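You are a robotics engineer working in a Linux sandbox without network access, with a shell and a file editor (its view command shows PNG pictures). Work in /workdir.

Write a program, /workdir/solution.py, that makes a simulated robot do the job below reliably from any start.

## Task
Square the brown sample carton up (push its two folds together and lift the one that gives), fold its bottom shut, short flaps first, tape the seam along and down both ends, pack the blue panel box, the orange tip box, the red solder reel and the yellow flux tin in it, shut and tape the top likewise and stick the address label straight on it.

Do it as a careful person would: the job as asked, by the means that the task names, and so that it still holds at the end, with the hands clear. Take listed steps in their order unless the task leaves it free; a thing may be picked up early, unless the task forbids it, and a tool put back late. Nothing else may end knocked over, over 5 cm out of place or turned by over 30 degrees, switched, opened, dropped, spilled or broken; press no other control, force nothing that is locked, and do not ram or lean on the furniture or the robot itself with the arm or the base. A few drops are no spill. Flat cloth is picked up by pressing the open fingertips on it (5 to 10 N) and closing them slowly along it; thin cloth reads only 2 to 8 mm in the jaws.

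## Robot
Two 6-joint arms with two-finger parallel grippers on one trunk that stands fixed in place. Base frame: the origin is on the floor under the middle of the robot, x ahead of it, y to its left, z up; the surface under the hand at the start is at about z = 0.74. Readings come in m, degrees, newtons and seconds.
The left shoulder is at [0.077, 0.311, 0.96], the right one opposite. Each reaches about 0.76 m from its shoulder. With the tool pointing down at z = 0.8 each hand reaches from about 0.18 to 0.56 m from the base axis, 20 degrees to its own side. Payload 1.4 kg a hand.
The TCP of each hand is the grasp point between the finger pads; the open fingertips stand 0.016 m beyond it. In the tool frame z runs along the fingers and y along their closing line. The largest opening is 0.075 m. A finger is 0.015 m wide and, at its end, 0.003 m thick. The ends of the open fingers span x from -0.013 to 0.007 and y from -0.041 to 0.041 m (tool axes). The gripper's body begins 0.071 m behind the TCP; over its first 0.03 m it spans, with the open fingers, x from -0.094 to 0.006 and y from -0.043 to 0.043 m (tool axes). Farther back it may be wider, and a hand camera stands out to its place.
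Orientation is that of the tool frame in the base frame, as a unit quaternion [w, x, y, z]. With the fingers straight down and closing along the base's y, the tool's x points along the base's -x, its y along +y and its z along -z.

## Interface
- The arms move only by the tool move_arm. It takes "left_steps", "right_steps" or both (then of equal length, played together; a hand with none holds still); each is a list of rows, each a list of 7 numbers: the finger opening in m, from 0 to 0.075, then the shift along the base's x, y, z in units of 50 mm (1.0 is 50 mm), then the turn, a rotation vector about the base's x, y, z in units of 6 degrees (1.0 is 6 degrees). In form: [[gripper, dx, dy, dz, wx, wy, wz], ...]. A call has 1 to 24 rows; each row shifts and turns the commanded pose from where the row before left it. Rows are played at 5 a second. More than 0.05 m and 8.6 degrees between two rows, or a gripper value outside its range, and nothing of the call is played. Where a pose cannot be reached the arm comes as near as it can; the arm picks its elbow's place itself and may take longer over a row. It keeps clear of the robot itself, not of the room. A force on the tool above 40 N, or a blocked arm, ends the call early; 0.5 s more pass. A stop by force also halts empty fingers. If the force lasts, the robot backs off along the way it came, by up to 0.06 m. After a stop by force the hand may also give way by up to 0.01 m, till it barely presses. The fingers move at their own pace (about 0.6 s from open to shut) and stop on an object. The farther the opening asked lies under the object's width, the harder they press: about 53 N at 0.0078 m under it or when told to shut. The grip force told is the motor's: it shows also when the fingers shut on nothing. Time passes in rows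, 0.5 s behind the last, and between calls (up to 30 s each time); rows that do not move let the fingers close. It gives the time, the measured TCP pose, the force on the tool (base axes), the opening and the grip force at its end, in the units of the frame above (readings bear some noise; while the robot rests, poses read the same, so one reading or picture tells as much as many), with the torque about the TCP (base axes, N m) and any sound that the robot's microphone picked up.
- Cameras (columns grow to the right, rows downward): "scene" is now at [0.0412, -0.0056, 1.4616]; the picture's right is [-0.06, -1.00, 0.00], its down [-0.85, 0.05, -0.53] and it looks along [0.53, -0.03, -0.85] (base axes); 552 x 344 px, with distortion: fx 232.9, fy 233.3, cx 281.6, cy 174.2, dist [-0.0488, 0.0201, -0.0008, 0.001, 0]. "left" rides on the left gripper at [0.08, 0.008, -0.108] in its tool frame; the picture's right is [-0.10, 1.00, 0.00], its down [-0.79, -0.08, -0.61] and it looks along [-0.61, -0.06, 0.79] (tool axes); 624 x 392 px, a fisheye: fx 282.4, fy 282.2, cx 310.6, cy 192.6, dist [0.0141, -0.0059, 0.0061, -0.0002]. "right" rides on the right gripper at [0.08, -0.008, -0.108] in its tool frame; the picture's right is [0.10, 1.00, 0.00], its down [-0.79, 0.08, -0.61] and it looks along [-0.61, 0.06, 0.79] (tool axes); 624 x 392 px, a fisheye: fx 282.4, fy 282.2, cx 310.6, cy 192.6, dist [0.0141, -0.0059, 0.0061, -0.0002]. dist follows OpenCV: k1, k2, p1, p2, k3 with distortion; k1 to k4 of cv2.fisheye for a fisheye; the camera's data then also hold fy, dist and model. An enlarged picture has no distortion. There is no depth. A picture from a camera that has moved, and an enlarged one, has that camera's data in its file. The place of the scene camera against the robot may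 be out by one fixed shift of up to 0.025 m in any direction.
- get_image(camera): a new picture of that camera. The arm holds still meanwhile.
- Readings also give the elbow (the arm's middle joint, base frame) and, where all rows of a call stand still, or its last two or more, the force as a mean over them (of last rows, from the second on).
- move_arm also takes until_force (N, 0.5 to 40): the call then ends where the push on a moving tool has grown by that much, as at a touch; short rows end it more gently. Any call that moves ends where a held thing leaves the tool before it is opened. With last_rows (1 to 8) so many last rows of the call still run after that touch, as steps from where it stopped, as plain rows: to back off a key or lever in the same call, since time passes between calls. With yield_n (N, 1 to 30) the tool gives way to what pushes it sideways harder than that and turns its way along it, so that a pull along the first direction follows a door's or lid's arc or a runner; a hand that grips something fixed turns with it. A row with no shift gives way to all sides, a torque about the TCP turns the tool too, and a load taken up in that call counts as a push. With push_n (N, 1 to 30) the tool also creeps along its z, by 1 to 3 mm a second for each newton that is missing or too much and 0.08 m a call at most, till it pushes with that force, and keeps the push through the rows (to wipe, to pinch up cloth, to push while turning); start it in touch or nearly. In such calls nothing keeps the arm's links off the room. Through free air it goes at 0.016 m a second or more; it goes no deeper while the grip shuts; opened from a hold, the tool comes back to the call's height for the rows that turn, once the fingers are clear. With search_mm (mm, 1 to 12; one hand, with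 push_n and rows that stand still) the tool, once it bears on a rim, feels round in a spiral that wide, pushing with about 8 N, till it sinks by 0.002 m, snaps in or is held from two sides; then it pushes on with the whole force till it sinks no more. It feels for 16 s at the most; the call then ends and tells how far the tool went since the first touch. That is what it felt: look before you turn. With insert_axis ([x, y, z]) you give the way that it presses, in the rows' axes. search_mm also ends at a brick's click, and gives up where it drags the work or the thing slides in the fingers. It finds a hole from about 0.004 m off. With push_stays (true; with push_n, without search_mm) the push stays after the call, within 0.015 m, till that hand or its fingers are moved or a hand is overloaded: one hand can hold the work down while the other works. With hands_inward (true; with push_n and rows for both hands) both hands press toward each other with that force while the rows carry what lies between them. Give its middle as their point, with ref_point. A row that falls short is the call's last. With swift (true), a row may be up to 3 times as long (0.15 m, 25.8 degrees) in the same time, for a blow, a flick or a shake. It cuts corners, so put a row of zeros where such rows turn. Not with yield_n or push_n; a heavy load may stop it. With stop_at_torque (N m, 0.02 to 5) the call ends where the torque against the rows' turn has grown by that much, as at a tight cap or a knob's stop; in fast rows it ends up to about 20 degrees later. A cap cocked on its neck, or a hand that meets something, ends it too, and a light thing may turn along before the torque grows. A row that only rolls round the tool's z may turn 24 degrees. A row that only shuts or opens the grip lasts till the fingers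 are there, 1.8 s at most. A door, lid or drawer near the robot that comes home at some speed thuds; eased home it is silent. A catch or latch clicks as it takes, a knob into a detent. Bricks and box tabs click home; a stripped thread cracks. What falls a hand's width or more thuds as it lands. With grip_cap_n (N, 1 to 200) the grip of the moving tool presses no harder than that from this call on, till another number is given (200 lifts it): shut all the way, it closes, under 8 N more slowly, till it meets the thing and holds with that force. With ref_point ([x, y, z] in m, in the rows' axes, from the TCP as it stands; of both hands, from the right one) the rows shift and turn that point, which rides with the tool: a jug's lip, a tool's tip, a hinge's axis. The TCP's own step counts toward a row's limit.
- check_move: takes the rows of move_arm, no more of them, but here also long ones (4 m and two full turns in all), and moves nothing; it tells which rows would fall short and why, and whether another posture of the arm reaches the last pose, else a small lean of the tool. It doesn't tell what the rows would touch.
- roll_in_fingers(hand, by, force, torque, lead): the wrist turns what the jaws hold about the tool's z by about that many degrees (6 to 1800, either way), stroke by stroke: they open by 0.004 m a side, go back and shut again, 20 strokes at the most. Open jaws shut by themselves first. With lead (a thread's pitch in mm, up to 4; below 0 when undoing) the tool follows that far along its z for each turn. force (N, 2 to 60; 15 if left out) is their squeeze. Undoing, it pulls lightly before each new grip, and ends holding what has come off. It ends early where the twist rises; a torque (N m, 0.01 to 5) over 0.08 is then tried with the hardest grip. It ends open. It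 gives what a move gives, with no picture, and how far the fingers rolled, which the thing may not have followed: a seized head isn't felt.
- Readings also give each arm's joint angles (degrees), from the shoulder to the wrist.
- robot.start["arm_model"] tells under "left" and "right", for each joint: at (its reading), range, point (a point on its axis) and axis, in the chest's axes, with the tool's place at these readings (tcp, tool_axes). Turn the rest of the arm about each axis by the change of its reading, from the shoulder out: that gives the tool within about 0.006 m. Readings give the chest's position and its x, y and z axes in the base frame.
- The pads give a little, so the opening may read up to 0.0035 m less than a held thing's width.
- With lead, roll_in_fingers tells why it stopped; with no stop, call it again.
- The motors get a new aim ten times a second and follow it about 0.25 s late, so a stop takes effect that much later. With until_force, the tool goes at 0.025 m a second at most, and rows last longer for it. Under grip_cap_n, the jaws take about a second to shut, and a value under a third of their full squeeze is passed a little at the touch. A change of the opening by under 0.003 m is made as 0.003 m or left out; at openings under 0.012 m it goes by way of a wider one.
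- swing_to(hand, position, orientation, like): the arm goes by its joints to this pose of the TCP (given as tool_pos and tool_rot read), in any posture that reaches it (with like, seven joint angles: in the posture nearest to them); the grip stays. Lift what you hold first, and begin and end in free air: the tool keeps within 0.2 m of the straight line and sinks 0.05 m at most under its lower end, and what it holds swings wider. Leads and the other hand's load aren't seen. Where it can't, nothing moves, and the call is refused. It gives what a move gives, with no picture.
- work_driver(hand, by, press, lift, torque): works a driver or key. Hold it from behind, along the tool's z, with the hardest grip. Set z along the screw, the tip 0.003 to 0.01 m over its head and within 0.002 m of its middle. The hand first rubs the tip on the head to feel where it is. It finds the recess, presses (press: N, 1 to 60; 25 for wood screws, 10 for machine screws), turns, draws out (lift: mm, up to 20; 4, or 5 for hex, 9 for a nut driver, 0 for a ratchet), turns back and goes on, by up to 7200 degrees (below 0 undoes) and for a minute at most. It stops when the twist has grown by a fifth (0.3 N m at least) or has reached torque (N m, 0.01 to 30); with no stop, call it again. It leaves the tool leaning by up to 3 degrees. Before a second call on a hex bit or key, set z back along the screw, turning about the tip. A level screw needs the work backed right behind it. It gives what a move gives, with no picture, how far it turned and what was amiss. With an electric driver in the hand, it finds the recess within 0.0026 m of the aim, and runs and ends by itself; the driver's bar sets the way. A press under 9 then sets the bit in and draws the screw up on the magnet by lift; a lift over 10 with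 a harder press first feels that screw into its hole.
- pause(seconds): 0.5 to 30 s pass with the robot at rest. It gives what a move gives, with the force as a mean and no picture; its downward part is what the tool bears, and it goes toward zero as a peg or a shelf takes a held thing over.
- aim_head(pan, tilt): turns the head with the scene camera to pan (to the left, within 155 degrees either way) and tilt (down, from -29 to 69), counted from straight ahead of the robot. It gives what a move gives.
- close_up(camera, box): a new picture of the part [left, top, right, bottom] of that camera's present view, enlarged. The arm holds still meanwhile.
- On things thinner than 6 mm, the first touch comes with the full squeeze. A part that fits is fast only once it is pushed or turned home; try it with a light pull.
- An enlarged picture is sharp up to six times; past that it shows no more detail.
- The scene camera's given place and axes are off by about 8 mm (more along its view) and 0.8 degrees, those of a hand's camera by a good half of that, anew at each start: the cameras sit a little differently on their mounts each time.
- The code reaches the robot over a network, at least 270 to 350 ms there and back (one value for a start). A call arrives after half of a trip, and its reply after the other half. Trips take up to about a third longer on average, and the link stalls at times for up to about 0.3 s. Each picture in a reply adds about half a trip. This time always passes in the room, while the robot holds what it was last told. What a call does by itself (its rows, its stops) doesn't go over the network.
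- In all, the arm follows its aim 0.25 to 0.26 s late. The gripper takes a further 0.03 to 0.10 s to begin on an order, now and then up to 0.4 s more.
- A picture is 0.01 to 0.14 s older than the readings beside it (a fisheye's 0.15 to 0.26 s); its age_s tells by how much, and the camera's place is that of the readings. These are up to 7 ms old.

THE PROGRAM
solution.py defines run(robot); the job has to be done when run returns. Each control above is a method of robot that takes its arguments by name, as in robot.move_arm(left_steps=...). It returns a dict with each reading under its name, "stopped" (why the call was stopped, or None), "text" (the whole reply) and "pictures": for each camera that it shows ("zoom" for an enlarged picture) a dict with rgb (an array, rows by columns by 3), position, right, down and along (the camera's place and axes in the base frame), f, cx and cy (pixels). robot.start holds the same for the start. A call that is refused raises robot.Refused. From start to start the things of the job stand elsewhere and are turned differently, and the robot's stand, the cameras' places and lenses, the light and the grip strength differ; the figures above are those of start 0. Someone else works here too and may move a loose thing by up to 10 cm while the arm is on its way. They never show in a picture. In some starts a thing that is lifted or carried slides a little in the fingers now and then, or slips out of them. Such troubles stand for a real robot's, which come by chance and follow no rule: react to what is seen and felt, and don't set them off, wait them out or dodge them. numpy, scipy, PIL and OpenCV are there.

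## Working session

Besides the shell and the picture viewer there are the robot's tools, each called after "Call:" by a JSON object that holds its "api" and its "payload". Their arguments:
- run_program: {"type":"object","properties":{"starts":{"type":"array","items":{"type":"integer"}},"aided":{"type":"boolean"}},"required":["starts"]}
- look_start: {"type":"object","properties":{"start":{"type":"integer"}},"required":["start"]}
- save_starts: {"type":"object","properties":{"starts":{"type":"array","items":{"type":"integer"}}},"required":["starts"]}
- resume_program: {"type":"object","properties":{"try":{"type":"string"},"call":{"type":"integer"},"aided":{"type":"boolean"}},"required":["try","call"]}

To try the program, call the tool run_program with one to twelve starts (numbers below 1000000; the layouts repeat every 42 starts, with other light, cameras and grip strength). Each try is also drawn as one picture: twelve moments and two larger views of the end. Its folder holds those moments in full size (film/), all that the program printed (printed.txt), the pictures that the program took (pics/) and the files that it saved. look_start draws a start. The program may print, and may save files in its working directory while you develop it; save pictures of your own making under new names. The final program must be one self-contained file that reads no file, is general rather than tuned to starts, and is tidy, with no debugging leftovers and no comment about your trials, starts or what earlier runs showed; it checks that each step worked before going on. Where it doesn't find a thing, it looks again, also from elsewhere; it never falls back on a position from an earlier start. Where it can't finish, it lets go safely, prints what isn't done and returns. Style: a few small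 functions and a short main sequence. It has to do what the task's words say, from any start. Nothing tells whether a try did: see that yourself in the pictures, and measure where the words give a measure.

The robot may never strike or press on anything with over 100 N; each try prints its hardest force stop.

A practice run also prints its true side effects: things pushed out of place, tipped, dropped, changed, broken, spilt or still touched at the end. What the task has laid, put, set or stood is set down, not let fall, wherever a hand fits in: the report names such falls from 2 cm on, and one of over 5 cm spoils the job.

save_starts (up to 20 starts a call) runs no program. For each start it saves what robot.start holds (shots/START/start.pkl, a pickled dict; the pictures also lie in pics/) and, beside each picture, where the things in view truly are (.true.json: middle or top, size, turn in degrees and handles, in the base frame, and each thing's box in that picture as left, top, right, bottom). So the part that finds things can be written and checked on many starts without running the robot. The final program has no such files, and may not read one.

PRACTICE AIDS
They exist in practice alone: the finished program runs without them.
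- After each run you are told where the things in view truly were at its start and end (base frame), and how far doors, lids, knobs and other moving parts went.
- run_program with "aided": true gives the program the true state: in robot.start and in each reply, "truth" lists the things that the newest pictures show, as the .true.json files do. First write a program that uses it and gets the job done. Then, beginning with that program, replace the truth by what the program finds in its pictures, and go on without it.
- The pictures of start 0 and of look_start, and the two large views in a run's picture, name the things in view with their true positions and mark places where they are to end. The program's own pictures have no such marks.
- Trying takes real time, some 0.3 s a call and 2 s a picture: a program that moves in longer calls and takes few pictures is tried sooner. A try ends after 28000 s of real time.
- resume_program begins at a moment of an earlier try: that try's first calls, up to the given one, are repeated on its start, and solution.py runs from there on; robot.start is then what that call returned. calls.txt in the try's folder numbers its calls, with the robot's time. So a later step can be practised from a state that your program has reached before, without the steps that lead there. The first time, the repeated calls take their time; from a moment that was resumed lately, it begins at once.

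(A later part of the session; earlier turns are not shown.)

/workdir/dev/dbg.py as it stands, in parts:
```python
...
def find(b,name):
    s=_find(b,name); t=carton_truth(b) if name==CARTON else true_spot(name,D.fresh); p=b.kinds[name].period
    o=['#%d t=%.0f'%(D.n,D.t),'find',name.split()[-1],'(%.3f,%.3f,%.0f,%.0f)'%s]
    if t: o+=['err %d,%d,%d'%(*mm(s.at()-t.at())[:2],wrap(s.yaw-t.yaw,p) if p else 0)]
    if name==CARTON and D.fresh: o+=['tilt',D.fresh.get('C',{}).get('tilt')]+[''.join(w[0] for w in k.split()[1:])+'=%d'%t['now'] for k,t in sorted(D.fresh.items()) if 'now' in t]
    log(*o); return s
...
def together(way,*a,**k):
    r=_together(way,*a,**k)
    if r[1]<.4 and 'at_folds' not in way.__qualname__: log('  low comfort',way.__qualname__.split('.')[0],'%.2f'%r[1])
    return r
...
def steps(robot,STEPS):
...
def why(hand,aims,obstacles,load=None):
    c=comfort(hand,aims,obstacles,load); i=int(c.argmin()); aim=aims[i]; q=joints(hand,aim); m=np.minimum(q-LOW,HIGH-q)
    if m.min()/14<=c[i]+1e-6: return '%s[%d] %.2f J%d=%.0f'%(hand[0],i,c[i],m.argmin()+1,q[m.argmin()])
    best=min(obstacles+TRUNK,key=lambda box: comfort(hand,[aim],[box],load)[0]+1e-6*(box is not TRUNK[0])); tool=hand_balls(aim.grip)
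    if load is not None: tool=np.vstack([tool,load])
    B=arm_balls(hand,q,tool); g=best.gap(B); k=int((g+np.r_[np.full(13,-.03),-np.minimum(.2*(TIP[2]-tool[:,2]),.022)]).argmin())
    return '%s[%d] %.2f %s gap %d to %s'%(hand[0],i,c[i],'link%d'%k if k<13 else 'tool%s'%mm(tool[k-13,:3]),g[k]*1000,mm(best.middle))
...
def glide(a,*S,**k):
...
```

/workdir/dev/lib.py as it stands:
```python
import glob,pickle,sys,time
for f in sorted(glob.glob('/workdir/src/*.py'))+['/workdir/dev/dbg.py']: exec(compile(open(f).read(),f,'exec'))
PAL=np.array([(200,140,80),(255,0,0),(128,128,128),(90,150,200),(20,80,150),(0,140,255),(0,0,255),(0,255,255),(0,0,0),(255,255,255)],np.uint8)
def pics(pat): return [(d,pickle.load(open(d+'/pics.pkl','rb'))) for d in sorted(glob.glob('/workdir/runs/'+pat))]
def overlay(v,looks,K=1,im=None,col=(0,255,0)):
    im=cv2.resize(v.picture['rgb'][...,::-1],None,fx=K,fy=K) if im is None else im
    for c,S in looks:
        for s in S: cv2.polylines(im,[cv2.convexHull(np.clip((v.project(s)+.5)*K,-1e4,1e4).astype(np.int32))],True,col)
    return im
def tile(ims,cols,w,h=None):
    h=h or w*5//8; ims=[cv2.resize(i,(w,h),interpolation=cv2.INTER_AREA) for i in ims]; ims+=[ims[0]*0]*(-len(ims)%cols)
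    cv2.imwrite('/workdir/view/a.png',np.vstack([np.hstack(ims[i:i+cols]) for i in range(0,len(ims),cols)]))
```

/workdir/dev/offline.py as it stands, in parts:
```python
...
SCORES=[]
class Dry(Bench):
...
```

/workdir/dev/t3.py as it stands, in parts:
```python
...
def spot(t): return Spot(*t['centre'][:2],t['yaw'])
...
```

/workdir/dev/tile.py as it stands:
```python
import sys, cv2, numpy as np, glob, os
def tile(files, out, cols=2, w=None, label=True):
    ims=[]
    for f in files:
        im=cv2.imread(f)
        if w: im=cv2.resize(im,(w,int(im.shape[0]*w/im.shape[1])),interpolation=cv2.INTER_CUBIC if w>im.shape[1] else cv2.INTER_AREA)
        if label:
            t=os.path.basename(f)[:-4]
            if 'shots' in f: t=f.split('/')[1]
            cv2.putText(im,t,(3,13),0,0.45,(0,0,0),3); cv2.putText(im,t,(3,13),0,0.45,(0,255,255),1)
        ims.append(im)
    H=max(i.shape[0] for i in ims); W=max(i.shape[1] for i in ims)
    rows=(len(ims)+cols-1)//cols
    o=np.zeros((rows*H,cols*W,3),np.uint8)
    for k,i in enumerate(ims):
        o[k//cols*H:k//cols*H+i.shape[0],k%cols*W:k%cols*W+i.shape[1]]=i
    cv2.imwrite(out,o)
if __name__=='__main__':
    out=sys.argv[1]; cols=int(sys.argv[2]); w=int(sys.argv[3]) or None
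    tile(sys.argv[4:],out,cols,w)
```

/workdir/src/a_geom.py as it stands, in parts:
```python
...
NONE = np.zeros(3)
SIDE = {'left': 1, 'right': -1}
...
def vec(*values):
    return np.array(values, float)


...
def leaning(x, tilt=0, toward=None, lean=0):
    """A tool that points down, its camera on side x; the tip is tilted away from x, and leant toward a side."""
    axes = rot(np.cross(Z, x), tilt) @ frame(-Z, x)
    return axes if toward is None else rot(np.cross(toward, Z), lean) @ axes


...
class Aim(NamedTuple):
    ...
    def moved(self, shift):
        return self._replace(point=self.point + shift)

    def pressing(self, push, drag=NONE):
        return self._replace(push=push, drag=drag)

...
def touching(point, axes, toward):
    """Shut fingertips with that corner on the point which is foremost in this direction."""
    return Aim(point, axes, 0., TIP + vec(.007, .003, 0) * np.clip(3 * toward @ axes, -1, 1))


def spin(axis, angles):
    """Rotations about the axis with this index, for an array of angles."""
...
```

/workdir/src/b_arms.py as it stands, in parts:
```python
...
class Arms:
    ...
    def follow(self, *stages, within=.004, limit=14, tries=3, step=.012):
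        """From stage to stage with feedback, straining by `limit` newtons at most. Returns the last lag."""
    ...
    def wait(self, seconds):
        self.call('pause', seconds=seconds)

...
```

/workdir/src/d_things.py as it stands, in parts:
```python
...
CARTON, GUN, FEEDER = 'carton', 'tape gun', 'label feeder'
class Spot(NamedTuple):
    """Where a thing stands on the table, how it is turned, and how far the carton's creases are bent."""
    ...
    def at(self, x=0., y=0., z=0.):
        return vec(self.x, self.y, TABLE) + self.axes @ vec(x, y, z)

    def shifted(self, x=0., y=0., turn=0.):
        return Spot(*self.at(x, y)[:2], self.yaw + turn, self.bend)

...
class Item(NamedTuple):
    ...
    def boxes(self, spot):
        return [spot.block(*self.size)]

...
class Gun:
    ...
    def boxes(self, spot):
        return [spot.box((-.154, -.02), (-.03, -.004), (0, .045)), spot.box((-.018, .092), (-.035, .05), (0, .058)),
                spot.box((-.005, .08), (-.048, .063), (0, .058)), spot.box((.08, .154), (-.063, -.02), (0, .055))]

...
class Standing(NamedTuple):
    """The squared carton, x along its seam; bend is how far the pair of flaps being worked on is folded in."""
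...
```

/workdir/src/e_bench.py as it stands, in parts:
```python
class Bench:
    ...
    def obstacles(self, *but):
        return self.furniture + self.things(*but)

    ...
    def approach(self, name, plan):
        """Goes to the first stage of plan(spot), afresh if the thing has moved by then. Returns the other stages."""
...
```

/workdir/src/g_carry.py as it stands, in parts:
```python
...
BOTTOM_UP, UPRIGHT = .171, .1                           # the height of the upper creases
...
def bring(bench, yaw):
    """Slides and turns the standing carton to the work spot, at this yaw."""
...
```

```bash
cd /workdir && grep -n "def " dev/rig.py | cut -c1-150; sed -n '/^def shortf/,/^def ggrasp/p' dev/rig.py | head -90
```

```text
3:def log(*a):
6:def lerp(a,b,t):
9:    def __init__(s,robot):
15:    def save(s):
17:    def note(s,r):
19:    def pose(s,h): return np.array(s.last[h+'_tool_pos']),q2R(s.last[h+'_tool_rot'])
20:    def force(s,h): return np.array(s.last[h+'_ft_force'])
21:    def width(s,h): return s.last[h+'_gripper_width']
22:    def call(s,name,**k):
26:    def go(s,left=None,right=None,step=.03,turn=7,**opt):
53:    def hand(s,h,path,**k): return s.go(**{h:path},**k)
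54:    def grip(s,h,w,**k): return s.hand(h,(None,None,w),**k)
55:    def shot(s,cam): return s.call('get_image',camera=cam)['pictures'][cam]
56:    def zoom(s,cam,box): return s.call('close_up',camera=cam,box=[int(b) for b in box])['pictures']['zoom']
57:    def st(s,tag=''):
63:    def ct(s):
68:def project(pic,P):
77:def rays(pic,uv):
84:def on_z(pic,uv,z):
86:def look_pose(h,target,dist,az,el,roll=0):
93:def zoom_at(g,cam,P,half):
99:def tipat(tip,R,w=None):
101:def peek(g,tag='',P=A(.39,0,.80),half=.19):
104:def tipof(g,h):
107:def jac(h,q):
112:def loaded(h,pose,F,at=None,T=np.zeros(3)):
117:def springF(g,h):
120:def resync(g):
122:def cpose(g):
125:def ggrasp(phi,flip,gx,gz=0.):
128:def gunpose(P,m,beta):
131:def comp(a,b,w=None): return (a[0]+a[1]@b[0],a[1]@b[1],w)
132:def up(a,dz,w=None): return (a[0]+Z*dz,a[1],w)
133:def guntruth(g):
136:def gt(g):
139:def gunhand(G,k,F=np.zeros(3),W=4.):
142:def gunread(g,k):
144:def roller(g,k):
146:def jmove(g,h,pose,n=8,**k):
149:def wrench(g,h):
153:def sidehand(h,P,u,F,lean=30,roll=50,Fx=0*Z):
158:def both(c,u,half,F,**k):
160:def path2(L): return {h:[x[h] for x in L] for h in SIDE}
161:def stand(g):
165:def vee(H,u,th,F,off=0,w=.03):
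168:def through(g,tries=4,**k):
174:def crease(a): return np.interp(a,[-5,10,35,90,140],[0,.26,.26,.17,.13])
175:def shortf(c,u,zh,a,r,k=1,lean=15,inpl=1.5,off=0):
181:def longf(c,u,zh,a,r,k=1,lean=30,inpl=2,off=0,near='right',dy=.015):
187:def longf(c,u,zh,a,r,k=1,inpl=1.5,off=0,M=1.5):
195:def long1(c,u,zh,h,a,r=.06,k=1,off=0,M=1.5,dz=0):
206:def ori(n,lean,tilt,xdir):
209:def longg(c,u,zh,a,r,k=1,inpl=2.5,off=0,M=1.5,dz=0):
216:def tipforce(h,pose,dq):
219:def track(g,ways,tol=.004,cap=14,reps=4,gain=.8,fresh=False,verbose=True,**opt):
234:def longt(c,u,zh,a,r,off=0,dz=0):
241:def holdp(c,u,zh,a,s=-.085,r=.056,dz=0,tilt=42):
244:def getgun(g):
249:    def turned(d): R=rot(Z,d); return c+R@(G[0]-c),R@G[1]
257:def jat(h,q,at):
259:def servo(g,ways,tol=.004,cap=14,reps=3,gain=.8,fresh=False,verbose=True,**opt):
282:def gunway(k,P,m,b,F=0*Z):
284:def line(a,b,r,n): return np.c_[np.linspace(a,b,n),np.full(n,r)]
285:def handballs(w):
292:def place(B,p,R): return np.c_[B[:,:3]@R.T+p,B[:,3]]
293:def armballs(h,p,R,w):
297:def gap(a,b): return (np.linalg.norm(a[:,None,:3]-b[None,:,:3],axis=2)-a[:,3:]-b[None,:,3]).min()
298:def boxgap(a,c,half,R=np.eye(3)):
300:def bodygap(a): return min(boxgap(a,A(0,0,.88),A(.15,.4,.025)),boxgap(a,A(0,0,1.2),A(.03,.03,.3)))
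def shortf(c,u,zh,a,r,k=1,lean=15,inpl=1.5,off=0):
    o={}; v=np.cross(Z,u)
    for h,s in SIDE.items():
        n=s*u; t=np.radians(a); R=rot(np.cross(Z,n),-lean)@rot(u,20)@frame(-Z,-v); nn=np.cos(t)*n-np.sin(t)*Z; e=np.sin(t)*n+np.cos(t)*Z
        o[h]=loaded(h,tipat(A(*c[:2],zh)-.112*n+r*e-(.005+off)*nn-.005*v,R,0),k*(nn*crease(a)/r-e*inpl*(a>5)*(a<80)))
    return o
def longf(c,u,zh,a,r,k=1,lean=30,inpl=2,off=0,near='right',dy=.015):
    o={}; v=np.cross(Z,u)
    for h,s in SIDE.items():
        n=v if h==near else -v; t=np.radians(a); R=rot(v,-s*lean)@rot(u,25)@frame(-Z,-v); nn=np.cos(t)*n-np.sin(t)*Z; e=np.sin(t)*n+np.cos(t)*Z
        o[h]=loaded(h,tipat(A(*c[:2],zh)-.0765*n+r*e-(.004+.008*np.cos(t)+off)*nn-s*dy*u,R,0),k*(nn*1.5*crease(a)/r-e*inpl*(a>5)*(a<80)))
    return o
def longf(c,u,zh,a,r,k=1,inpl=1.5,off=0,M=1.5):
    o={}; v=np.cross(Z,u); t=np.radians(a)
    for h,s in SIDE.items():
        n=-s*v; nn=np.cos(t)*n-np.sin(t)*Z; e=np.sin(t)*n+np.cos(t)*Z
        R=rot(u,22-min(a,90)/9 if h=='left' else 25+min(a,90)/4.5)@rot(v,-s*32)@frame(-Z,-s*u)
        over=.011*max(0,1-a/40)*(h=='left')
        o[h]=loaded(h,tipat(A(*c[:2],zh)-.0765*n+r*e-(.005+over+off)*nn,R,0),k*(nn*M*crease(a)/r-e*inpl*(a>5)*(a<80)))
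    return o
def long1(c,u,zh,h,a,r=.06,k=1,off=0,M=1.5,dz=0):
    """hand h folds its long flap, the other backs the opposite wall"""
    v=np.cross(Z,u); t=np.radians(a); o={}; s=SIDE[h]; n=-s*v
    ori=lambda h,p: rot(u,p)@rot(v,-SIDE[h]*32)@frame(-Z,-SIDE[h]*u)
    nn=np.cos(t)*n-np.sin(t)*Z; e=np.sin(t)*n+np.cos(t)*Z; C=A(*c[:2],zh+dz)
    F=k*(nn*M*crease(a)/r-e*3*np.interp(a,[0,10,45,80],[0,1,.5,0]))
    over=.011*max(0,1-a/40)*(h=='left')
    o[h]=loaded(h,tipat(C-.0765*n+r*e-(.005+over+off)*nn,ori(h,22-min(a,90)/9 if h=='left' else 25+min(a,90)/6),0),F)
    b='left' if h=='right' else 'right'
    o[b]=loaded(b,tipat(C+(.0785+.003+off+.011*(b=='left'))*n-.02*Z,ori(b,18 if b=='left' else 38),0),-n*(F@n))
    return o
def ori(n,lean,tilt,xdir):
    """tool down, tip leaning toward n by lean and toward -xdir by tilt; tool x near xdir"""
    return rot(np.cross(Z,n),-lean)@rot(np.cross(Z,-xdir),-tilt)@frame(-Z,xdir)
def longg(c,u,zh,a,r,k=1,inpl=2.5,off=0,M=1.5,dz=0):
    o={}; v=np.cross(Z,u); t=np.radians(a)
    for h,s in SIDE.items():
        n=-s*v; nn=np.cos(t)*n-np.sin(t)*Z; e=np.sin(t)*n+np.cos(t)*Z
        R=ori(n,22+min(a,90)/9,28,-u) if h=='left' else ori(n,30+min(a,90)/9,0,u)
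        o[h]=loaded(h,tipat(A(*c[:2],zh+dz)-.0765*n+r*e-(.005+off)*nn,R,0),k*(nn*M*crease(a)/r-e*inpl*np.interp(a,[0,10,45,80],[0,1,.6,0])))
    return o
def tipforce(h,pose,dq):
    p,R=pose[:2]; J=jac(h,ik(h,p,R)); d=R@A(-.003,0,.016); Jt=J[:3]+np.cross(J[3:].T,d).T
    return np.linalg.lstsq(Jt.T,KP*np.radians(dq),rcond=None)[0]
def track(g,ways,tol=.004,cap=14,reps=4,gain=.8,fresh=False,verbose=True,**opt):
    """ways: list of {hand: pose}; the command runs ahead of the wish by what the arm was seen to lag"""
    B=g.mem.setdefault('bias',{})
    if fresh: B.clear()
    for w in ways:
        for i in range(reps):
            q={h:ik(h,*w[h][:2]) for h in w}
            g.go(**{h:(*fk(h,q[h]+B.get(h,0)),w[h][2]) for h in w},**{'step':.012,**opt})
            err={h:tipof(g,h)-w[h][0]-w[h][1]@A(-.003,0,.016) for h in w}; full=False
            for h in w:
                b=B.get(h,0)+gain*(q[h]-ik(h,*g.pose(h))); f=np.linalg.norm(tipforce(h,w[h],b))
                B[h]=b*min(1,cap/max(f,1e-6)); full|=f>cap
            if max(map(np.linalg.norm,err.values()))<tol: break
        if verbose: log('  tr',i+1,*[x for h in w for x in (h[0],np.round(err[h]*1000).astype(int),np.round(tipforce(h,w[h],B[h]),1))])
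    return not full
def longt(c,u,zh,a,r,off=0,dz=0):
    o={}; v=np.cross(Z,u); t=np.radians(a)
    for h,s in SIDE.items():
        n=-s*v; nn=np.cos(t)*n-np.sin(t)*Z; e=np.sin(t)*n+np.cos(t)*Z
        R=ori(n,22+min(a,90)/9,28,-u) if h=='left' else ori(n,30+min(a,90)/9,0,u)
        o[h]=tipat(A(*c[:2],zh+dz)-.0765*n+r*e-(.005+off)*nn,R,0)
    return o
def holdp(c,u,zh,a,s=-.085,r=.056,dz=0,tilt=42):
    t=np.radians(a); v=np.cross(Z,u)
    return tipat(A(*c[:2],zh+dz+r*np.cos(t)+.003*np.sin(t))+s*u,ori(v,0,tilt,-u),min(.075,2*(.0765-r*np.sin(t)+.003*np.cos(t))))
def getgun(g):
    G=(A(.419,-.306,.769),rot(Z,10))
    k=ggrasp(20,0,-.085,-.002); jmove(g,'right',up(comp(G,k),.25,.06)); g.hand('right',up(comp(G,k),.08))
    g.shot('right'); G=guntruth(g); gt(g); a=comp(G,k); g.hand('right',[up(a,.08),up(a,0)]); g.grip('right',0)
    c=G[0]+G[1]@A(.037,.0075,0)
    def turned(d): R=rot(Z,d); return c+R@(G[0]-c),R@G[1]
    g.hand('right',[up(comp(turned(d),k),.004) for d in (15,30,45,55)],turn=4)
    g.grip('right',.06); g.hand('right',up(g.cmd['right'],.12)); g.shot('right'); gt(g)
    G=guntruth(g); k=ggrasp(10,1,-.05,-.004); a=comp(G,k)
    jmove(g,'right',up(a,.12,.06)); g.hand('right',up(a,0)); g.grip('right',0); g.st('grip'); g.mem['k']=k; g.mem['G']=G
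    g.hand('right',up(a,.2),step=.015)
TIP=A(-.003,0,.016)
FRIC=A(1,1,1,.15,.15,.15)
def jat(h,q,at):
    J=jac(h,q); J[:3]+=np.cross(J[3:].T,fk(h,q)[1]@at).T; return J
def servo(g,ways,tol=.004,cap=14,reps=3,gain=.8,fresh=False,verbose=True,**opt):
    """ways: list of {hand: (p,R,w[,at,F])}: the point at is held to its path, except along F, where it presses"""
    B=g.mem.setdefault('bias',{})
    if fresh: B.clear()
    for w in ways:
        w={h:(*x,TIP,0*Z) if len(x)==3 else x for h,x in w.items()}
```

```bash
cd /workdir && cat dev/e20.py dev/e21.py | cut -c1-220
```

```text
def run(robot):
    g=Rig(robot); P=A(.43,-.03,.88); zh=.9125
    c,u,v=(A(.388,-.023,.74),-Y,X)
    pin=lambda c,u,z,w: tipat(c+.0765*np.cross(Z,u)+z*Z,ori(np.cross(Z,u),0,42,-u),w)
    g.go(right=(A(.3,-.3,1.06),rot(Y,-30)@DOWN,0),left=[pin(c,u,.29,.04),pin(c,u,.222,.04)]); g.grip('left',0)
    c2=A(.45,-.03,.74)
    g.go(left=[pin(c+(c2-c)*t*t,rot(Z,57*t)@u,.222,0) for t in np.linspace(0,1,6)],step=.01,turn=3)
    g.grip('left',.04); u=rot(Z,57)@u; g.go(left=pin(c2,u,.29,.04)); peek(g,'turned',P,.17)
    c,u,v=stand(g); g.mem['c']=c,u
    def Lf(a,r=.06,off=0,dz=0):
        o={}; t=np.radians(a)
        for h,s in SIDE.items():
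            n=-s*v; nn=np.cos(t)*n-np.sin(t)*Z; e=np.sin(t)*n+np.cos(t)*Z
            R=ori(n,22+min(a,90)/9,35,-u) if h=='left' else ori(n,30+min(a,90)/9,-15,u)
            o[h]=tipat(A(*c[:2],zh+dz)-.0765*n+r*e-(.005+off)*nn,R,0)
        return o
    g.go(**path2([Lf(0,off=.025,dz=.05),Lf(0,off=.025),Lf(0)]),step=.015)
    servo(g,[Lf(a,.06 if a<70 else .055) for a in (0,10,20,30,40,50,60,70,80,90)],verbose=False,fresh=True); peek(g,'fold',P,.17)
    g.call('pause',seconds=10)
    g.go(**path2([Lf(a,off=.012) for a in (80,55,30)]+[Lf(0,off=.025,dz=.05)]),step=.012); peek(g,'out',P,.17)
    c,u,v=stand(g) if 'C left wall' in g.truth and 'C right wall' in g.truth else (c,u,v); g.mem['c']=c,u
    getgun(g); k=g.mem['k']; m=-u; top=A(*c[:2],zh+.002)+.005*v
    jmove(g,'right',gunway(k,top+.19*u+.03*Z,m,0)[:3],turn=5)
    g.go(left=[holdp(c,u,zh,45,dz=.08),holdp(c,u,zh,45,dz=.01)])
    servo(g,[{'left':holdp(c,u,zh,a)} for a in (45,55,65,75,85)]+[{'left':(*holdp(c,u,zh,90),TIP,-5*Z)}],fresh=True,cap=20,verbose=False); peek(g,'held',P,.2)
    W=lambda s,z,F=0*Z,b=0: {'right':gunway(k,top+s*m+z*Z,m,b,F)}
    servo(g,[W(-.17,-.02),W(-.14,-.05),W(-.13,-.05)],verbose=False)
    servo(g,[W(-.124,z,4*m) for z in (-.05,-.035,-.02,-.005)]+[W(-.12,.009,3*m-3*Z)]+[W(s,.0125,-6*Z) for s in (-.105,-.08,-.05,-.02,.01)],verbose=False); peek(g,'along',P,.2); gt(g)
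    g.go(left=holdp(c,u,zh,90,dz=.005),step=.01); g.go(left=holdp(c,u,zh,90,dz=.04,s=-.10))
    H=lambda s,y,dz: tipat(top+s*m+y*v+dz*Z,ori(-v,32,30,-u),0)
    g.go(left=[H(.09,.07,.04),H(.02,.056,.04),H(.02,.054,.012)]); g.mem['bias'].pop('left')
    servo(g,[{'left':H(.02,.054,.008)},{'left':(*H(.02,.054,.002),TIP,-4*Z)},{'left':(*H(.02,.054,.002),TIP,-14*Z)}],verbose=False); peek(g,'hold2',P,.17)
    servo(g,[W(s,.0125,-6*Z,b) for s,b in ((.03,8),(.05,16),(.075,25),(.095,33),(.11,40))]); peek(g,'end',P,.17); gt(g)
    servo(g,[W(.11+.0125*np.sin(t),.0125*np.cos(t),-5*(Z*np.cos(t)+m*np.sin(t)),45) for t in np.radians([20,40,60,85])]); peek(g,'corner',P,.17)
    servo(g,[W(.124,z,-6*m,50) for z in (-.015,-.03,-.045,-.055)]); peek(g,'down',P,.17); gt(g)
def run(robot):
    g=Rig(robot); P=A(.43,-.03,.88); zh=.9125
    c,u=g.mem['c']; v=np.cross(Z,u)
    g.hand('right',up(g.cmd['right'],.2),step=.015); k=g.mem['k']; m=-u; top=A(*c[:2],zh+.002)+.005*v
    g.hand('right',up(g.cmd['right'],.02)); jmove(g,'right',gunway(k,A(.5,-.36,.98),rot(Z,110)@X,0)[:3],turn=5); g.hand('right',gunway(k,top+.16*u+.09*Z,m,0)[:3],turn=5)
    g.go(left=[holdp(c,u,zh,45,dz=.08),holdp(c,u,zh,45,dz=.01)])
    servo(g,[{'left':holdp(c,u,zh,a)} for a in (45,55,65,75,85)]+[{'left':(*holdp(c,u,zh,90),TIP,-5*Z)}],fresh=True,cap=20,verbose=False); peek(g,'held',P,.2)
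    W=lambda s,z,F=0*Z,b=0: {'right':gunway(k,top+s*m+z*Z,m,b,F)}
    servo(g,[W(-.155,.03),W(-.15,-.02),W(-.14,-.05),W(-.13,-.05)],verbose=False)
    servo(g,[W(-.124,z,4*m) for z in (-.05,-.035,-.02,-.005)]+[W(-.12,.009,3*m-3*Z)]+[W(s,.0125,-6*Z) for s in (-.105,-.08,-.05,-.02,.01)],verbose=False); peek(g,'along',P,.2); gt(g)
    g.go(left=holdp(c,u,zh,90,dz=.005),step=.01); g.go(left=holdp(c,u,zh,90,dz=.04,s=-.10))
    H=lambda s,y,dz: tipat(top+s*m+y*v+dz*Z,ori(-v,32,30,-u),0)
    g.go(left=[H(.09,.07,.04),H(.02,.056,.04),H(.02,.054,.012)]); g.mem['bias'].pop('left')
    servo(g,[{'left':H(.02,.054,.008)},{'left':(*H(.02,.054,.002),TIP,-4*Z)},{'left':(*H(.02,.054,.002),TIP,-14*Z)}],verbose=False); peek(g,'hold2',P,.17)
    servo(g,[W(s,.0125,-6*Z,b) for s,b in ((.03,8),(.05,16),(.075,25),(.095,33),(.11,40))]); peek(g,'end',P,.17); gt(g)
    servo(g,[W(.11+.0125*np.sin(t),.0125*np.cos(t),-5*(Z*np.cos(t)+m*np.sin(t)),45) for t in np.radians([20,40,60,85])]); peek(g,'corner',P,.17)
    servo(g,[W(.124,z,-6*m,50) for z in (-.015,-.03,-.045,-.055)]); peek(g,'down',P,.17); gt(g)
```

```bash
cd /workdir && cat > src/h_flaps.py <<'EOF'


# ---------------------------------------------------------------- folding the flaps

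def at_flap(bench, side, half, angle, axes, off=0., crease=.26):
    """Shut fingertips that fold the flap on the +x side of this spot, or stand off it. crease is its moment in N m."""
    flap = side.axes @ spin(1, -angle)
    aim = touching(side.at(half, 0, bench.kinds[CARTON].rim) + flap @ vec(.002 + off, 0, .058), axes, -flap[:, 0])
    across = crease / .058 * np.interp(angle, (-5, 10, 35, 90, 140), (0, 1, 1, .65, .5))
    return aim if off else aim.pressing(NONE, -flap @ vec(across, 0, 1.5 * (5 < angle < 80)))


def fold_pair(bench, plan, back):
    """Folds two opposite flaps at once, so that the carton stays put, and holds them till the creases have set."""
    stages = bench.approach(CARTON, plan)
    bench.arms.follow(*stages[:-back], within=.005, tries=2)
    bench.arms.wait(30)
    bench.arms.glide(*stages[-back:], step=.012)


def fold_short(bench, most):
    def plan(spot):
        def way(hand, tilt, aside):
            side = spot.shifted(0, aside, 90 + 90 * SIDE[hand])
            axes = leaning(-spot.axes[:, 1], tilt, -side.axes[:, 0], 15)
            first = at_flap(bench, side, .112, 0, axes, .025)
            return [first.moved(.05 * Z), first, *(at_flap(bench, side, .112, angle, axes) for angle in angles),
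                    *(at_flap(bench, side, .112, angle, axes, .004) for angle in (120, 95, 70)),
                    at_flap(bench, side, .112, 70, axes, .004).moved(.09 * Z)]
        return together(way, bench.obstacles(CARTON) + bench.kinds[CARTON].boxes(spot)[3:], (20, 10, 30), (-.005, .01))[0]

    angles = np.linspace(0, most, 12)
    fold_pair(bench, plan, 4)
    bench.kinds[CARTON] = bench.kinds[CARTON]._replace(pair='long')
    bench.spots[CARTON] = bench.spots[CARTON]._replace(bend=0)
    bench.find(CARTON)


def fold_long(bench):
    def plan(spot):
        def way(hand, tilt, lean):
            side = spot.shifted(turn=180 - 90 * SIDE[hand])

            def aim(angle, off=0.):
                axes = leaning(-SIDE[hand] * spot.axes[:, 0], 10 + SIDE[hand] * 25 + tilt, -side.axes[:, 0],
                               26 - 4 * SIDE[hand] + lean + angle / 9)
                return at_flap(bench, side, .0765, angle, axes, off, .3)
            return [aim(0, .025).moved(.05 * Z), aim(0, .025), *map(aim, range(0, 91, 10)),
                    *(aim(angle, .012) for angle in (80, 55, 30)), aim(20, .025).moved(.04 * Z)]
        return together(way, bench.obstacles(CARTON), (0, -10, 10), (0, 8, 16))[0]

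    fold_pair(bench, plan, 4)
    bench.spots[CARTON] = bench.spots[CARTON]._replace(bend=50)
    bench.find(CARTON)
EOF
cat > dev/x3.py <<'EOF'
def run(robot):
    steps(robot,[('square',square_up),('stand',stand_up),('bring',lambda b: bring(b,-90)),('short',lambda b: fold_short(b,147)),('turn',lambda b: bring(b,-40)),('long',fold_long)])
EOF
dev/mk; cat > dev/k2.py <<'EOF'
exec(open('/workdir/dev/offline.py').read())
exec(open('/workdir/dev/dbg.py').read().split('def why')[1].split('_glide')[0].join(['def why','']))
class Stop(Exception): pass
def mm(v): return np.round(np.asarray(v)*1000).astype(int)
b=Dry(0)
for rim in (BOTTOM_UP,UPRIGHT):
  for x in (.32,.39,.43):
    for f,yaw,pair in ((lambda b:fold_short(b,147),-90,'short'),(fold_long,-40,'long')):
        b.kinds[CARTON]=Standing(rim,pair); b.spots[CARTON]=Spot(x,-.02,yaw)
        def ap(name,plan):
            S_=plan(b.spots[name]); ob=b.obstacles(CARTON)+(b.kinds[CARTON].boxes(b.spots[name])[3:] if pair=='short' else [])
            print(rim,x,pair,'%.2f'%SCORES[-1],*[why(h,[s[h] for s in S_],ob)+str(np.round(S_[2][h].axes[:,2],2)) for h in SIDE])
            raise Stop
        b.approach=ap
        try: f(b)
        except Stop: pass
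EOF
python3 dev/k2.py
```

```text
14:13:00
0.171 0.32 short 0.07 l[10] 0.10 tool[-80  13 -60] gap -2 to [396 -20 948][ 0.17 -0.25 -0.95] r[10] 0.10 tool[-80 -13 -60] gap -2 to [396 -20 948][ 0.17  0.25 -0.95]
0.171 0.32 long 1.00 l[0] 1.00 link0 gap 113 to [  0   0 800][ 0.24 -0.6  -0.76] r[0] 1.00 link0 gap 107 to [  0   0 800][ 0.51  0.2  -0.84]
0.171 0.39 short 0.07 l[10] 0.10 tool[-80  13 -60] gap -2 to [466 -20 948][ 0.17 -0.25 -0.95] r[10] 0.10 tool[-80 -13 -60] gap -2 to [466 -20 948][ 0.17  0.25 -0.95]
0.171 0.39 long 1.00 l[0] 1.00 link0 gap 104 to [  0   0 800][ 0.24 -0.6  -0.76] r[0] 1.00 link0 gap 110 to [  0   0 800][ 0.51  0.2  -0.84]
0.171 0.43 short 0.01 l[13] 0.01 tool[  23    0 -133] gap -3 to [354 -20 948][ 0.34 -0.24 -0.91] r[10] 0.10 tool[-80 -13 -60] gap -2 to [506 -20 948][ 0.17  0.25 -0.95]
0.171 0.43 long 1.00 l[0] 1.00 link0 gap 93 to [  0   0 800][ 0.24 -0.6  -0.76] r[0] 1.00 link0 gap 112 to [  0   0 800][ 0.51  0.2  -0.84]
0.1 0.32 short 0.07 l[10] 0.10 tool[-80  13 -60] gap -2 to [396 -20 878][ 0.17 -0.25 -0.95] r[10] 0.10 tool[-80 -13 -60] gap -2 to [396 -20 878][ 0.17  0.25 -0.95]
0.1 0.32 long 0.84 l[0] 1.00 link0 gap 112 to [  0   0 800][ 0.24 -0.6  -0.76] r[11] 0.90 tool[-76  25 -88] gap 18 to [  0   0 800][ 0.39  0.33 -0.86]
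0.1 0.39 short 0.07 l[10] 0.10 tool[-80  13 -60] gap -2 to [466 -20 878][ 0.17 -0.25 -0.95] r[10] 0.10 tool[-80 -13 -60] gap -2 to [466 -20 878][ 0.17  0.25 -0.95]
0.1 0.39 long 1.00 l[0] 1.00 link0 gap 105 to [  0   0 800][ 0.24 -0.6  -0.76] r[0] 1.00 tool[-76  25 -88] gap 92 to [  0   0 800][ 0.51  0.2  -0.84]
0.1 0.43 short 0.07 l[10] 0.10 tool[-80  13 -60] gap -2 to [506 -20 878][ 0.17 -0.25 -0.95] r[10] 0.10 tool[-80 -13 -60] gap -2 to [506 -20 878][ 0.17  0.25 -0.95]
0.1 0.43 long 1.00 l[0] 1.00 link0 gap 96 to [  0   0 800][ 0.24 -0.6  -0.76] r[0] 1.00 link0 gap 113 to [  0   0 800][ 0.51  0.2  -0.84]
```

```bash
cd /workdir && dev/mk dev/dbg.py dev/x3.py
```

```text
14:13:09
```

Call:
{"api": "run_program", "payload": {"starts": [1,6,13], "aided": true}}

```text
start 1: the program ran to its end; ended at 249 s after 109 calls; force stops 0; side effects: so carton back bottom is still touched; picture: runs/065_start1/film.png
truly, at the start (base frame, m): blue panel box middle [0.692, 0.183, 0.759], turned -10.0 degrees; brown sample carton inside top [0.463, 0.144, 0.818], turned -92.0 degrees; orange tip box middle [0.599, -0.431, 0.752], turned -138.0 degrees; red solder reel middle [0.619, 0.311, 0.756], turned 157.0 degrees; yellow flux tin middle [0.443, -0.392, 0.755], turned 170.0 degrees; address label middle [0.448, 0.335, 0.815], turned -90.0 degrees; brown sample carton back bottom flap middle [0.414, -0.005, 0.751], turned to 0.0 degrees (shut 90.0, open 0.0); brown sample carton back wall middle [0.501, -0.007, 0.751], turned to 178.0 degrees (shut 90.0, open 0.0); brown sample carton front bottom flap middle [0.419, 0.145, 0.742], turned to 0.0 degrees (shut 90.0, open 0.0); brown sample carton left bottom flap middle [0.424, 0.18,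 0.748], turned to 0.0 degrees (shut 90.0, open 0.0); label feeder middle [0.481, 0.335, 0.777], turned -90.0 degrees; brown sample carton back top flap middle [0.587, -0.01, 0.751], turned to 0.0 degrees (shut 90.0, open 0.0); red tape gun middle [0.519, -0.256, 0.769], turned 10.0 degrees; brown sample carton left wall middle [0.506, 0.178, 0.748], turned to 2.0 degrees (shut 90.0, open 0.0); brown sample carton front top flap middle [0.592, 0.14, 0.742], turned to 0.0 degrees (shut 90.0, open 0.0)
truly, at the end (base frame, m): brown sample carton middle [0.701, -0.157, 0.922], turned 165.0 degrees; blue panel box middle [0.693, 0.183, 0.759], turned -10.0 degrees; brown sample carton inside top [0.64, -0.196, 0.872], turned 165.0 degrees; orange tip box middle [0.599, -0.431, 0.752], turned -138.0 degrees; red solder reel middle [0.619, 0.311, 0.756], turned 157.0 degrees; yellow flux tin middle [0.443, -0.392, 0.755], turned 170.0 degrees; address label middle [0.448, 0.335, 0.815], turned -90.0 degrees; brown sample carton back bottom flap middle [0.585, -0.225, 0.853], turned to 39.8 degrees (shut 90.0, open 0.0); brown sample carton back wall middle [0.58, -0.148, 0.827], turned to 97.6 degrees (shut 90.0, open 0.0); brown sample carton right bottom flap middle [0.549, -0.212, 0.963], turned to -2.8 degrees (shut 90.0, open 0.0); red tape gun middle [0.516, -0.263, 0.769], turned -1.0 degrees; brown sample carton right wall middle [0.563, -0.132, 0.952], turned to 82.4 degrees (shut 90.0, open 0.0); brown sample carton front bottom flap middle [0.687, -0.242, 0.931], turned to 0.1 degrees (shut 90.0, open 0.0); brown sample carton left bottom flap middle [0.705, -0.254, 0.805], turned to -0.2 degrees (shut 90.0, open 0.0); brown sample carton back top flap middle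 [0.594, -0.063, 0.819], turned to 2.0 degrees (shut 90.0, open 0.0); brown sample carton left wall middle [0.718, -0.173, 0.796], turned to 82.4 degrees (shut 90.0, open 0.0)
truly, parts that move: brown sample carton back bottom flap turns from 90 (shut) to 0 (open) degrees: 0 at the start, -14.8 to 47.8 on the way, 39.8 at the end; brown sample carton back wall turns from 90 (shut) to 0 (open) degrees: 178 at the start, 45 to 178 on the way, 97.6 at the end; brown sample carton front bottom flap turns from 90 (shut) to 0 (open) degrees: 0 at the start, 0 to 0.1 on the way, 0.1 at the end; brown sample carton left bottom flap turns from 90 (shut) to 0 (open) degrees: 0 at the start, -0.4 to 0 on the way, -0.2 at the end; brown sample carton back top flap turns from 90 (shut) to 0 (open) degrees: 0 at the start, 0 to 4.7 on the way, 2 at the end; brown sample carton left wall turns from 90 (shut) to 0 (open) degrees: 2 at the start, 2 to 135 on the way, 82.4 at the end; brown sample carton front top flap turns from 90 (shut) to 0 (open) degrees: 0 at the start, 0 to 7.3 on the way, 7.3 at the end; brown sample carton left top flap turns from 90 (shut) to 0 (open) degrees: 0 at the start, 0 to 0.1 on the way, 0.1 at the end

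start 6: the program ran to its end; ended at 319 s after 173 calls; force stops 0; side effects: none; picture: runs/065_start6/film.png
truly, at the start (base frame, m): blue panel box middle [0.586, 0.222, 0.759], turned -166.0 degrees; brown sample carton inside top [0.259, 0.016, 0.82], turned -111.0 degrees; orange tip box middle [0.651, -0.388, 0.752], turned -147.0 degrees; red solder reel middle [0.541, -0.024, 0.756], turned -112.0 degrees; yellow flux tin middle [0.345, -0.474, 0.755], turned -161.0 degrees; address label middle [0.299, 0.355, 0.815], turned -122.0 degrees; brown sample carton left bottom flap middle [0.234, 0.064, 0.75], turned to 0.0 degrees (shut 90.0, open 0.0); brown sample carton left wall middle [0.311, 0.035, 0.751], turned to 2.0 degrees (shut 90.0, open 0.0); brown sample carton front bottom flap middle [0.218, 0.033, 0.743], turned to 0.0 degrees (shut 90.0, open 0.0); brown sample carton left top flap middle [0.388, 0.005, 0.752], turned to 0.0 degrees (shut 90.0, open 0.0); brown sample carton front top flap middle [0.379, -0.029, 0.745], turned to 0.0 degrees (shut 90.0, open 0.0); red tape gun middle [0.369, -0.256, 0.769], turned 10.0 degrees; brown sample carton back bottom flap middle [0.164, -0.107, 0.75], turned to 0.0 degrees (shut 90.0, open 0.0); brown sample carton back wall middle [0.245, -0.138, 0.751], turned to 178.0 degrees (shut 90.0, open 0.0); label feeder middle [0.327, 0.338, 0.777], turned -122.0 degrees; brown sample carton back top flap middle [0.326, -0.169, 0.751], turned to 0.1 degrees (shut 90.0, open 0.0)
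truly, at the end (base frame, m): blue panel box middle [0.586, 0.222, 0.759], turned -166.0 degrees; brown sample carton inside top [0.345, 0.129, 0.819], turned -103.0 degrees; orange tip box middle [0.651, -0.388, 0.752], turned -147.0 degrees; red solder reel middle [0.541, -0.024, 0.756], turned -112.0 degrees; yellow flux tin middle [0.345, -0.474, 0.755], turned -161.0 degrees; address label middle [0.299, 0.355, 0.815], turned -122.0 degrees; label feeder middle [0.327, 0.338, 0.777], turned -122.0 degrees; brown sample carton left wall middle [0.395, 0.154, 0.749], turned to 2.0 degrees (shut 90.0, open 0.0); brown sample carton left bottom flap middle [0.314, 0.172, 0.749], turned to -0.0 degrees (shut 90.0, open 0.0); brown sample carton back wall middle [0.352, -0.027, 0.751], turned to 178.0 degrees (shut 90.0, open 0.0); brown sample carton right bottom flap middle [0.264, -0.042, 0.744], turned to 0.4 degrees (shut 90.0, open 0.0); brown sample carton back bottom flap middle [0.268, -0.007, 0.75], turned to 0.0 degrees (shut 90.0, open 0.0); brown sample carton front bottom flap middle [0.303, 0.139, 0.743], turned to 0.4 degrees (shut 90.0, open 0.0); brown sample carton back top flap middle [0.436, -0.046, 0.751], turned to 0.4 degrees (shut 90.0, open 0.0); brown sample carton left top flap middle [0.475, 0.135, 0.75], turned to -0.6 degrees (shut 90.0, open 0.0); brown sample carton front top flap middle [0.471, 0.1, 0.744], turned to 1.0 degrees (shut 90.0, open 0.0)
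truly, parts that move: brown sample carton left bottom flap turns from 90 (shut) to 0 (open) degrees: 0 at the start, -0.1 to 0 on the way, -0 at the end; brown sample carton left wall turns from 90 (shut) to 0 (open) degrees: 2 at the start, 2 to 2 on the way, 2 at the end; brown sample carton front bottom flap turns from 90 (shut) to 0 (open) degrees: 0 at the start, 0 to 0.5 on the way, 0.4 at the end; brown sample carton left top flap turns from 90 (shut) to 0 (open) degrees: 0 at the start, -0.6 to 0 on the way, -0.6 at the end; brown sample carton front top flap turns from 90 (shut) to 0 (open) degrees: 0 at the start, 0 to 1 on the way, 1 at the end; brown sample carton back bottom flap turns from 90 (shut) to 0 (open) degrees: 0 at the start, -0.1 to 0.1 on the way, 0 at the end; brown sample carton back wall turns from 90 (shut) to 0 (open) degrees: 178 at the start, 178 to 178 on the way, 178 at the end; brown sample carton back top flap turns from 90 (shut) to 0 (open) degrees: 0.1 at the start, -0.3 to 0.4 on the way, 0.4 at the end

start 13: the program ran to its end; ended at 256 s after 112 calls; force stops 1, the hardest at 40 N; side effects: so carton back bottom is still touched; picture: runs/065_start13/film.png
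truly, at the start (base frame, m): brown sample carton middle [0.44, 0.001, 0.742], turned -7.0 degrees; blue panel box middle [0.506, 0.24, 0.759], turned -164.0 degrees; brown sample carton inside top [0.435, -0.041, 0.818], turned -7.0 degrees; orange tip box middle [0.449, -0.481, 0.752], turned -138.0 degrees; red solder reel middle [0.318, 0.333, 0.756], turned 10.0 degrees; yellow flux tin middle [0.699, -0.32, 0.755], turned -163.0 degrees; address label middle [0.401, 0.372, 0.815], turned -94.0 degrees; brown sample carton left top flap middle [0.416, 0.087, 0.748], turned to 0.0 degrees (shut 90.0, open 0.0); brown sample carton left wall middle [0.406, 0.005, 0.748], turned to 2.0 degrees (shut 90.0, open 0.0); brown sample carton front top flap middle [0.451, 0.086, 0.742], turned to 0.0 degrees (shut 90.0, open 0.0); brown sample carton left bottom flap middle [0.395, -0.077, 0.748], turned to 0.0 degrees (shut 90.0, open 0.0); brown sample carton front bottom flap middle [0.43, -0.085, 0.742], turned to 0.1 degrees (shut 90.0, open 0.0); red tape gun middle [0.419, -0.256, 0.769], turned 10.0 degrees; label feeder middle [0.434, 0.369, 0.777], turned -94.0 degrees; brown sample carton back top flap middle [0.6, 0.068, 0.751], turned to 0.0 degrees (shut 90.0, open 0.0); brown sample carton back wall middle [0.589, -0.018, 0.751], turned to 178.0 degrees (shut 90.0, open 0.0)
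truly, at the end (base frame, m): brown sample carton middle [0.678, -0.115, 0.96], turned 153.0 degrees; blue panel box middle [0.506, 0.24, 0.759], turned -164.0 degrees; brown sample carton inside top [0.618, -0.164, 0.92], turned 153.0 degrees; orange tip box middle [0.449, -0.481, 0.752], turned -138.0 degrees; red solder reel middle [0.318, 0.333, 0.756], turned 10.0 degrees; yellow flux tin middle [0.699, -0.32, 0.755], turned -163.0 degrees; address label middle [0.401, 0.372, 0.815], turned -94.0 degrees; brown sample carton back bottom flap middle [0.577, -0.212, 0.887], turned to 28.0 degrees (shut 90.0, open 0.0); brown sample carton right bottom flap middle [0.535, -0.162, 1.0], turned to -1.3 degrees (shut 90.0, open 0.0); brown sample carton back wall middle [0.579, -0.139, 0.846], turned to 86.8 degrees (shut 90.0, open 0.0); brown sample carton front bottom flap middle [0.663, -0.194, 0.99], turned to 0.1 degrees (shut 90.0, open 0.0); brown sample carton right wall middle [0.55, -0.086, 0.971], turned to 93.2 degrees (shut 90.0, open 0.0); brown sample carton right top flap middle [0.564, -0.01, 0.942], turned to 0.1 degrees (shut 90.0, open 0.0); brown sample carton left bottom flap middle [0.693, -0.243, 0.863], turned to 0.0 degrees (shut 90.0, open 0.0); brown sample carton left wall middle [0.707, -0.167, 0.835], turned to 93.2 degrees (shut 90.0, open 0.0); red tape gun middle [0.419, -0.256, 0.769], turned 10.0 degrees
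truly, parts that move: brown sample carton left top flap turns from 90 (shut) to 0 (open) degrees: 0 at the start, 0 to 3.3 on the way, 3.3 at the end; brown sample carton left wall turns from 90 (shut) to 0 (open) degrees: 2 at the start, 2 to 135 on the way, 93.2 at the end; brown sample carton front top flap turns from 90 (shut) to 0 (open) degrees: 0 at the start, 0 to 1 on the way, 1 at the end; brown sample carton left bottom flap turns from 90 (shut) to 0 (open) degrees: 0 at the start, 0 to 0 on the way, 0 at the end; brown sample carton front bottom flap turns from 90 (shut) to 0 (open) degrees: 0.1 at the start, 0.1 to 0.1 on the way, 0.1 at the end; brown sample carton back top flap turns from 90 (shut) to 0 (open) degrees: 0 at the start, -4 to 4.9 on the way, 4.6 at the end; brown sample carton back wall turns from 90 (shut) to 0 (open) degrees: 178 at the start, 45 to 178 on the way, 86.8 at the end; brown sample carton back bottom flap turns from 90 (shut) to 0 (open) degrees: 0 at the start, -6.3 to 28 on the way, 28 at the end
```

```bash
cd /workdir && dev/lg 065 survey
```

```text
runs/065_start1
== survey call 30 t=47
#31 t=47 find carton (0.506,0.065,-90,0) tilt None lw=2
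#34 t=63 find carton (0.506,0.065,-90,0) tilt None lw=2
#37 t=73 find carton (0.425,0.030,-80,0) err 2,-2,0 tilt 0 lw=2
#40 t=81 find carton (0.411,0.103,-80,2) err -1,-4,0 tilt 0 lw=2
#77 t=179 find carton (0.438,-0.007,-79,92) tilt None lw=92
== square call 77 t=179
#82 t=194 find carton (0.438,-0.006,-79,92) tilt None lw=92
 ! 90 move_arm ['stopped in row 4 (right hand): the arm was blocked']
#96 t=219 find carton (0.963,0.103,-179,0) err 516,113,89 tilt 40 bbf=-14 lw=78
== stand call 96 t=219
 low comfort pinched -0.31
#100 t=233 find carton (0.787,0.027,-121,-54) err 47,49,72 tilt 152 bbf=16 btf=4
 low comfort pinched -0.22
#103 t=238 find carton (0.892,-0.005,-93,-40) err 112,21,-57 tilt 131 lw=92
 low comfort pinched -0.16
#106 t=244 find carton (0.803,-0.081,-80,82) err 160,42,-59 tilt 132 bbf=47 lw=83 rbf=-3
 low comfort pinched -0.19
#109 t=248 find carton (0.609,-0.148,-68,16) err -31,4,-53 tilt 135 bbf=39 btf=2 lw=82 rbf=-2
 carry(bench, plan)
 stages = bench.approach(CARTON, lambda spot: plan(spot)[0])
<run_path>.Trouble: the carton does not stay in one place
real 189 sim 248 calls 109
runs/065_start13
== survey call 30 t=45
#31 t=45 find carton (0.516,-0.008,-187,0) err 2,0,0 tilt 0
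#34 t=63 find carton (0.517,-0.009,-7,0) err 3,-1,0 tilt 0 lw=2
#37 t=74 find carton (0.405,0.041,-50,0) err 0,0,0 tilt 0 lw=2
#40 t=82 find carton (0.404,0.042,-50,0) err -1,0,0 tilt 0 lw=2
#43 t=92 find carton (0.329,0.015,-76,0) err -1,0,0 tilt 0 lw=2
#46 t=98 find carton (0.310,0.085,-76,2) err -2,-2,0 tilt 0 lw=2
 ! 68 move_arm ["left hand out of reach: row 5 (row 5: the arm would meet the robot's body; short by 0.011 m and 1.0 degrees)"]
#83 t=191 find carton (0.330,-0.002,-76,89) err -4,11,0 tilt 0 lw=93
== square call 83 t=191
#88 t=205 find carton (0.333,-0.011,-76,92) err -1,2,0 tilt 0 lw=93
 ! 94 move_arm ['stopped in row 5 (right hand): the force on the tool passed its limit at 40 N']
#98 t=229 find carton (0.354,0.016,-110,6) err -6,4,-8 tilt 90 lw=79
== stand call 98 t=229
#103 t=243 find carton (0.407,-0.030,-117,88) err -25,60,-89 tilt 133 bbf=14 btf=4 rbf=-2
#106 t=246 find carton (0.441,-0.049,-108,64) err -19,68,-81 tilt 134 bbf=12 btf=4
#109 t=250 find carton (0.519,-0.058,-78,-6) err 12,83,-54 tilt 131 bbf=13 btf=4 rbf=-2
#112 t=256 find carton (0.713,-0.122,-75,8) err 85,5,-47 tilt 135 bbf=28 lw=93
 carry(bench, plan)
 stages = bench.approach(CARTON, lambda spot: plan(spot)[0])
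<run_path>.Trouble: the carton does not stay in one place
real 190 sim 256 calls 112
runs/065_start6
== survey call 30 t=44
#31 t=44 find carton (0.273,-0.070,-109,0) tilt None
#34 t=57 find carton (0.274,-0.069,-109,0) tilt None lw=2
#37 t=67 find carton (0.358,0.039,-106,0) tilt None lw=2
#40 t=74 find carton (0.358,0.039,-106,0) tilt None lw=2
#42 t=79 find carton (0.356,0.043,-103,0) tilt None lw=2
#45 t=87 find carton (0.372,0.113,-103,2) tilt None lw=2
 ! 54 move_arm ['stopped in row 11 (right hand): the arm was blocked (hand on something outside)']
#58 t=110 find carton (0.382,0.115,-106,2) tilt None lw=2
#59 t=110 find carton (0.363,0.044,-105,0) tilt None lw=2
#64 t=118 find carton (0.382,0.119,-105,2) tilt None lw=2
 ! 73 move_arm ['stopped in row 11 (right hand): the arm was blocked (hand on something outside)']
#77 t=142 find carton (0.398,0.125,-108,2) tilt None lw=2
#78 t=142 find carton (0.373,0.049,-108,0) tilt None lw=2
#83 t=152 find carton (0.374,0.052,-108,0) tilt None lw=2
#86 t=159 find carton (0.365,0.047,-102,0) tilt None lw=2
#89 t=166 find carton (0.380,0.116,-102,2) tilt None lw=2
 ! 98 move_arm ['stopped in row 11 (right hand): the arm was blocked (hand on something outside)']
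#102 t=190 find carton (0.391,0.120,-105,2) tilt None lw=2
#103 t=190 find carton (0.371,0.045,-104,0) tilt None lw=2
#108 t=200 find carton (0.372,0.047,-104,0) tilt None lw=2
#110 t=205 find carton (0.361,0.046,-101,0) tilt None lw=2
#113 t=213 find carton (0.373,0.115,-101,2) tilt None lw=2
 ! 124 move_arm ['stopped in row 10 (right hand): the arm was blocked (hand on something outside)']
#128 t=238 find carton (0.384,0.117,-103,2) tilt None lw=2
#129 t=238 find carton (0.369,0.047,-103,0) tilt None lw=2
#134 t=246 find carton (0.385,0.119,-103,2) tilt None lw=2
 ! 144 move_arm ['stopped in row 11 (right hand): the arm was blocked (hand on something outside)']
#148 t=270 find carton (0.393,0.120,-105,2) tilt None lw=2
#149 t=270 find carton (0.375,0.049,-105,0) tilt None lw=2
#154 t=280 find carton (0.375,0.051,-105,0) tilt None lw=2
#157 t=287 find carton (0.361,0.046,-101,0) tilt None lw=2
#160 t=295 find carton (0.372,0.115,-101,2) tilt None lw=2
 ! 169 move_arm ['stopped in row 10 (right hand): the arm was blocked (hand on something outside)']
#173 t=318 find carton (0.385,0.117,-103,2) tilt None lw=2
<run_path>.Trouble: the carton does not open
real 251 sim 318 calls 173
```

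```bash
cd /workdir && ls runs/065_start1/film; sed -n 84,97p runs/065_start1/calls.txt | tr '\n' ';'; python3 dev/tile.py view/a.png 4 400 $(ls runs/065_start1/film/*.png | tail -6 | head -4) $(ls runs/065_start13/film/*.png | tail -6 | head -4)
```

```text
00_0s.png
01_8s.png
02_28s.png
03_42s.png
04_58s.png
05_78s.png
06_96s.png
07_115s.png
08_166s.png
09_192s.png
10_220s.png
11_249s.png
84 200.0 s move_arm;85 201.3 s pause;86 207.1 s move_arm;87 209.3 s move_arm;88 210.4 s move_arm;89 212.4 s move_arm;90 214.7 s move_arm;91 216.0 s move_arm;92 219.2 s move_arm;93 219.5 s close_up;94 220.3 s get_image;95 220.9 s close_up;96 221.7 s close_up;97 227.0 s move_arm;
```

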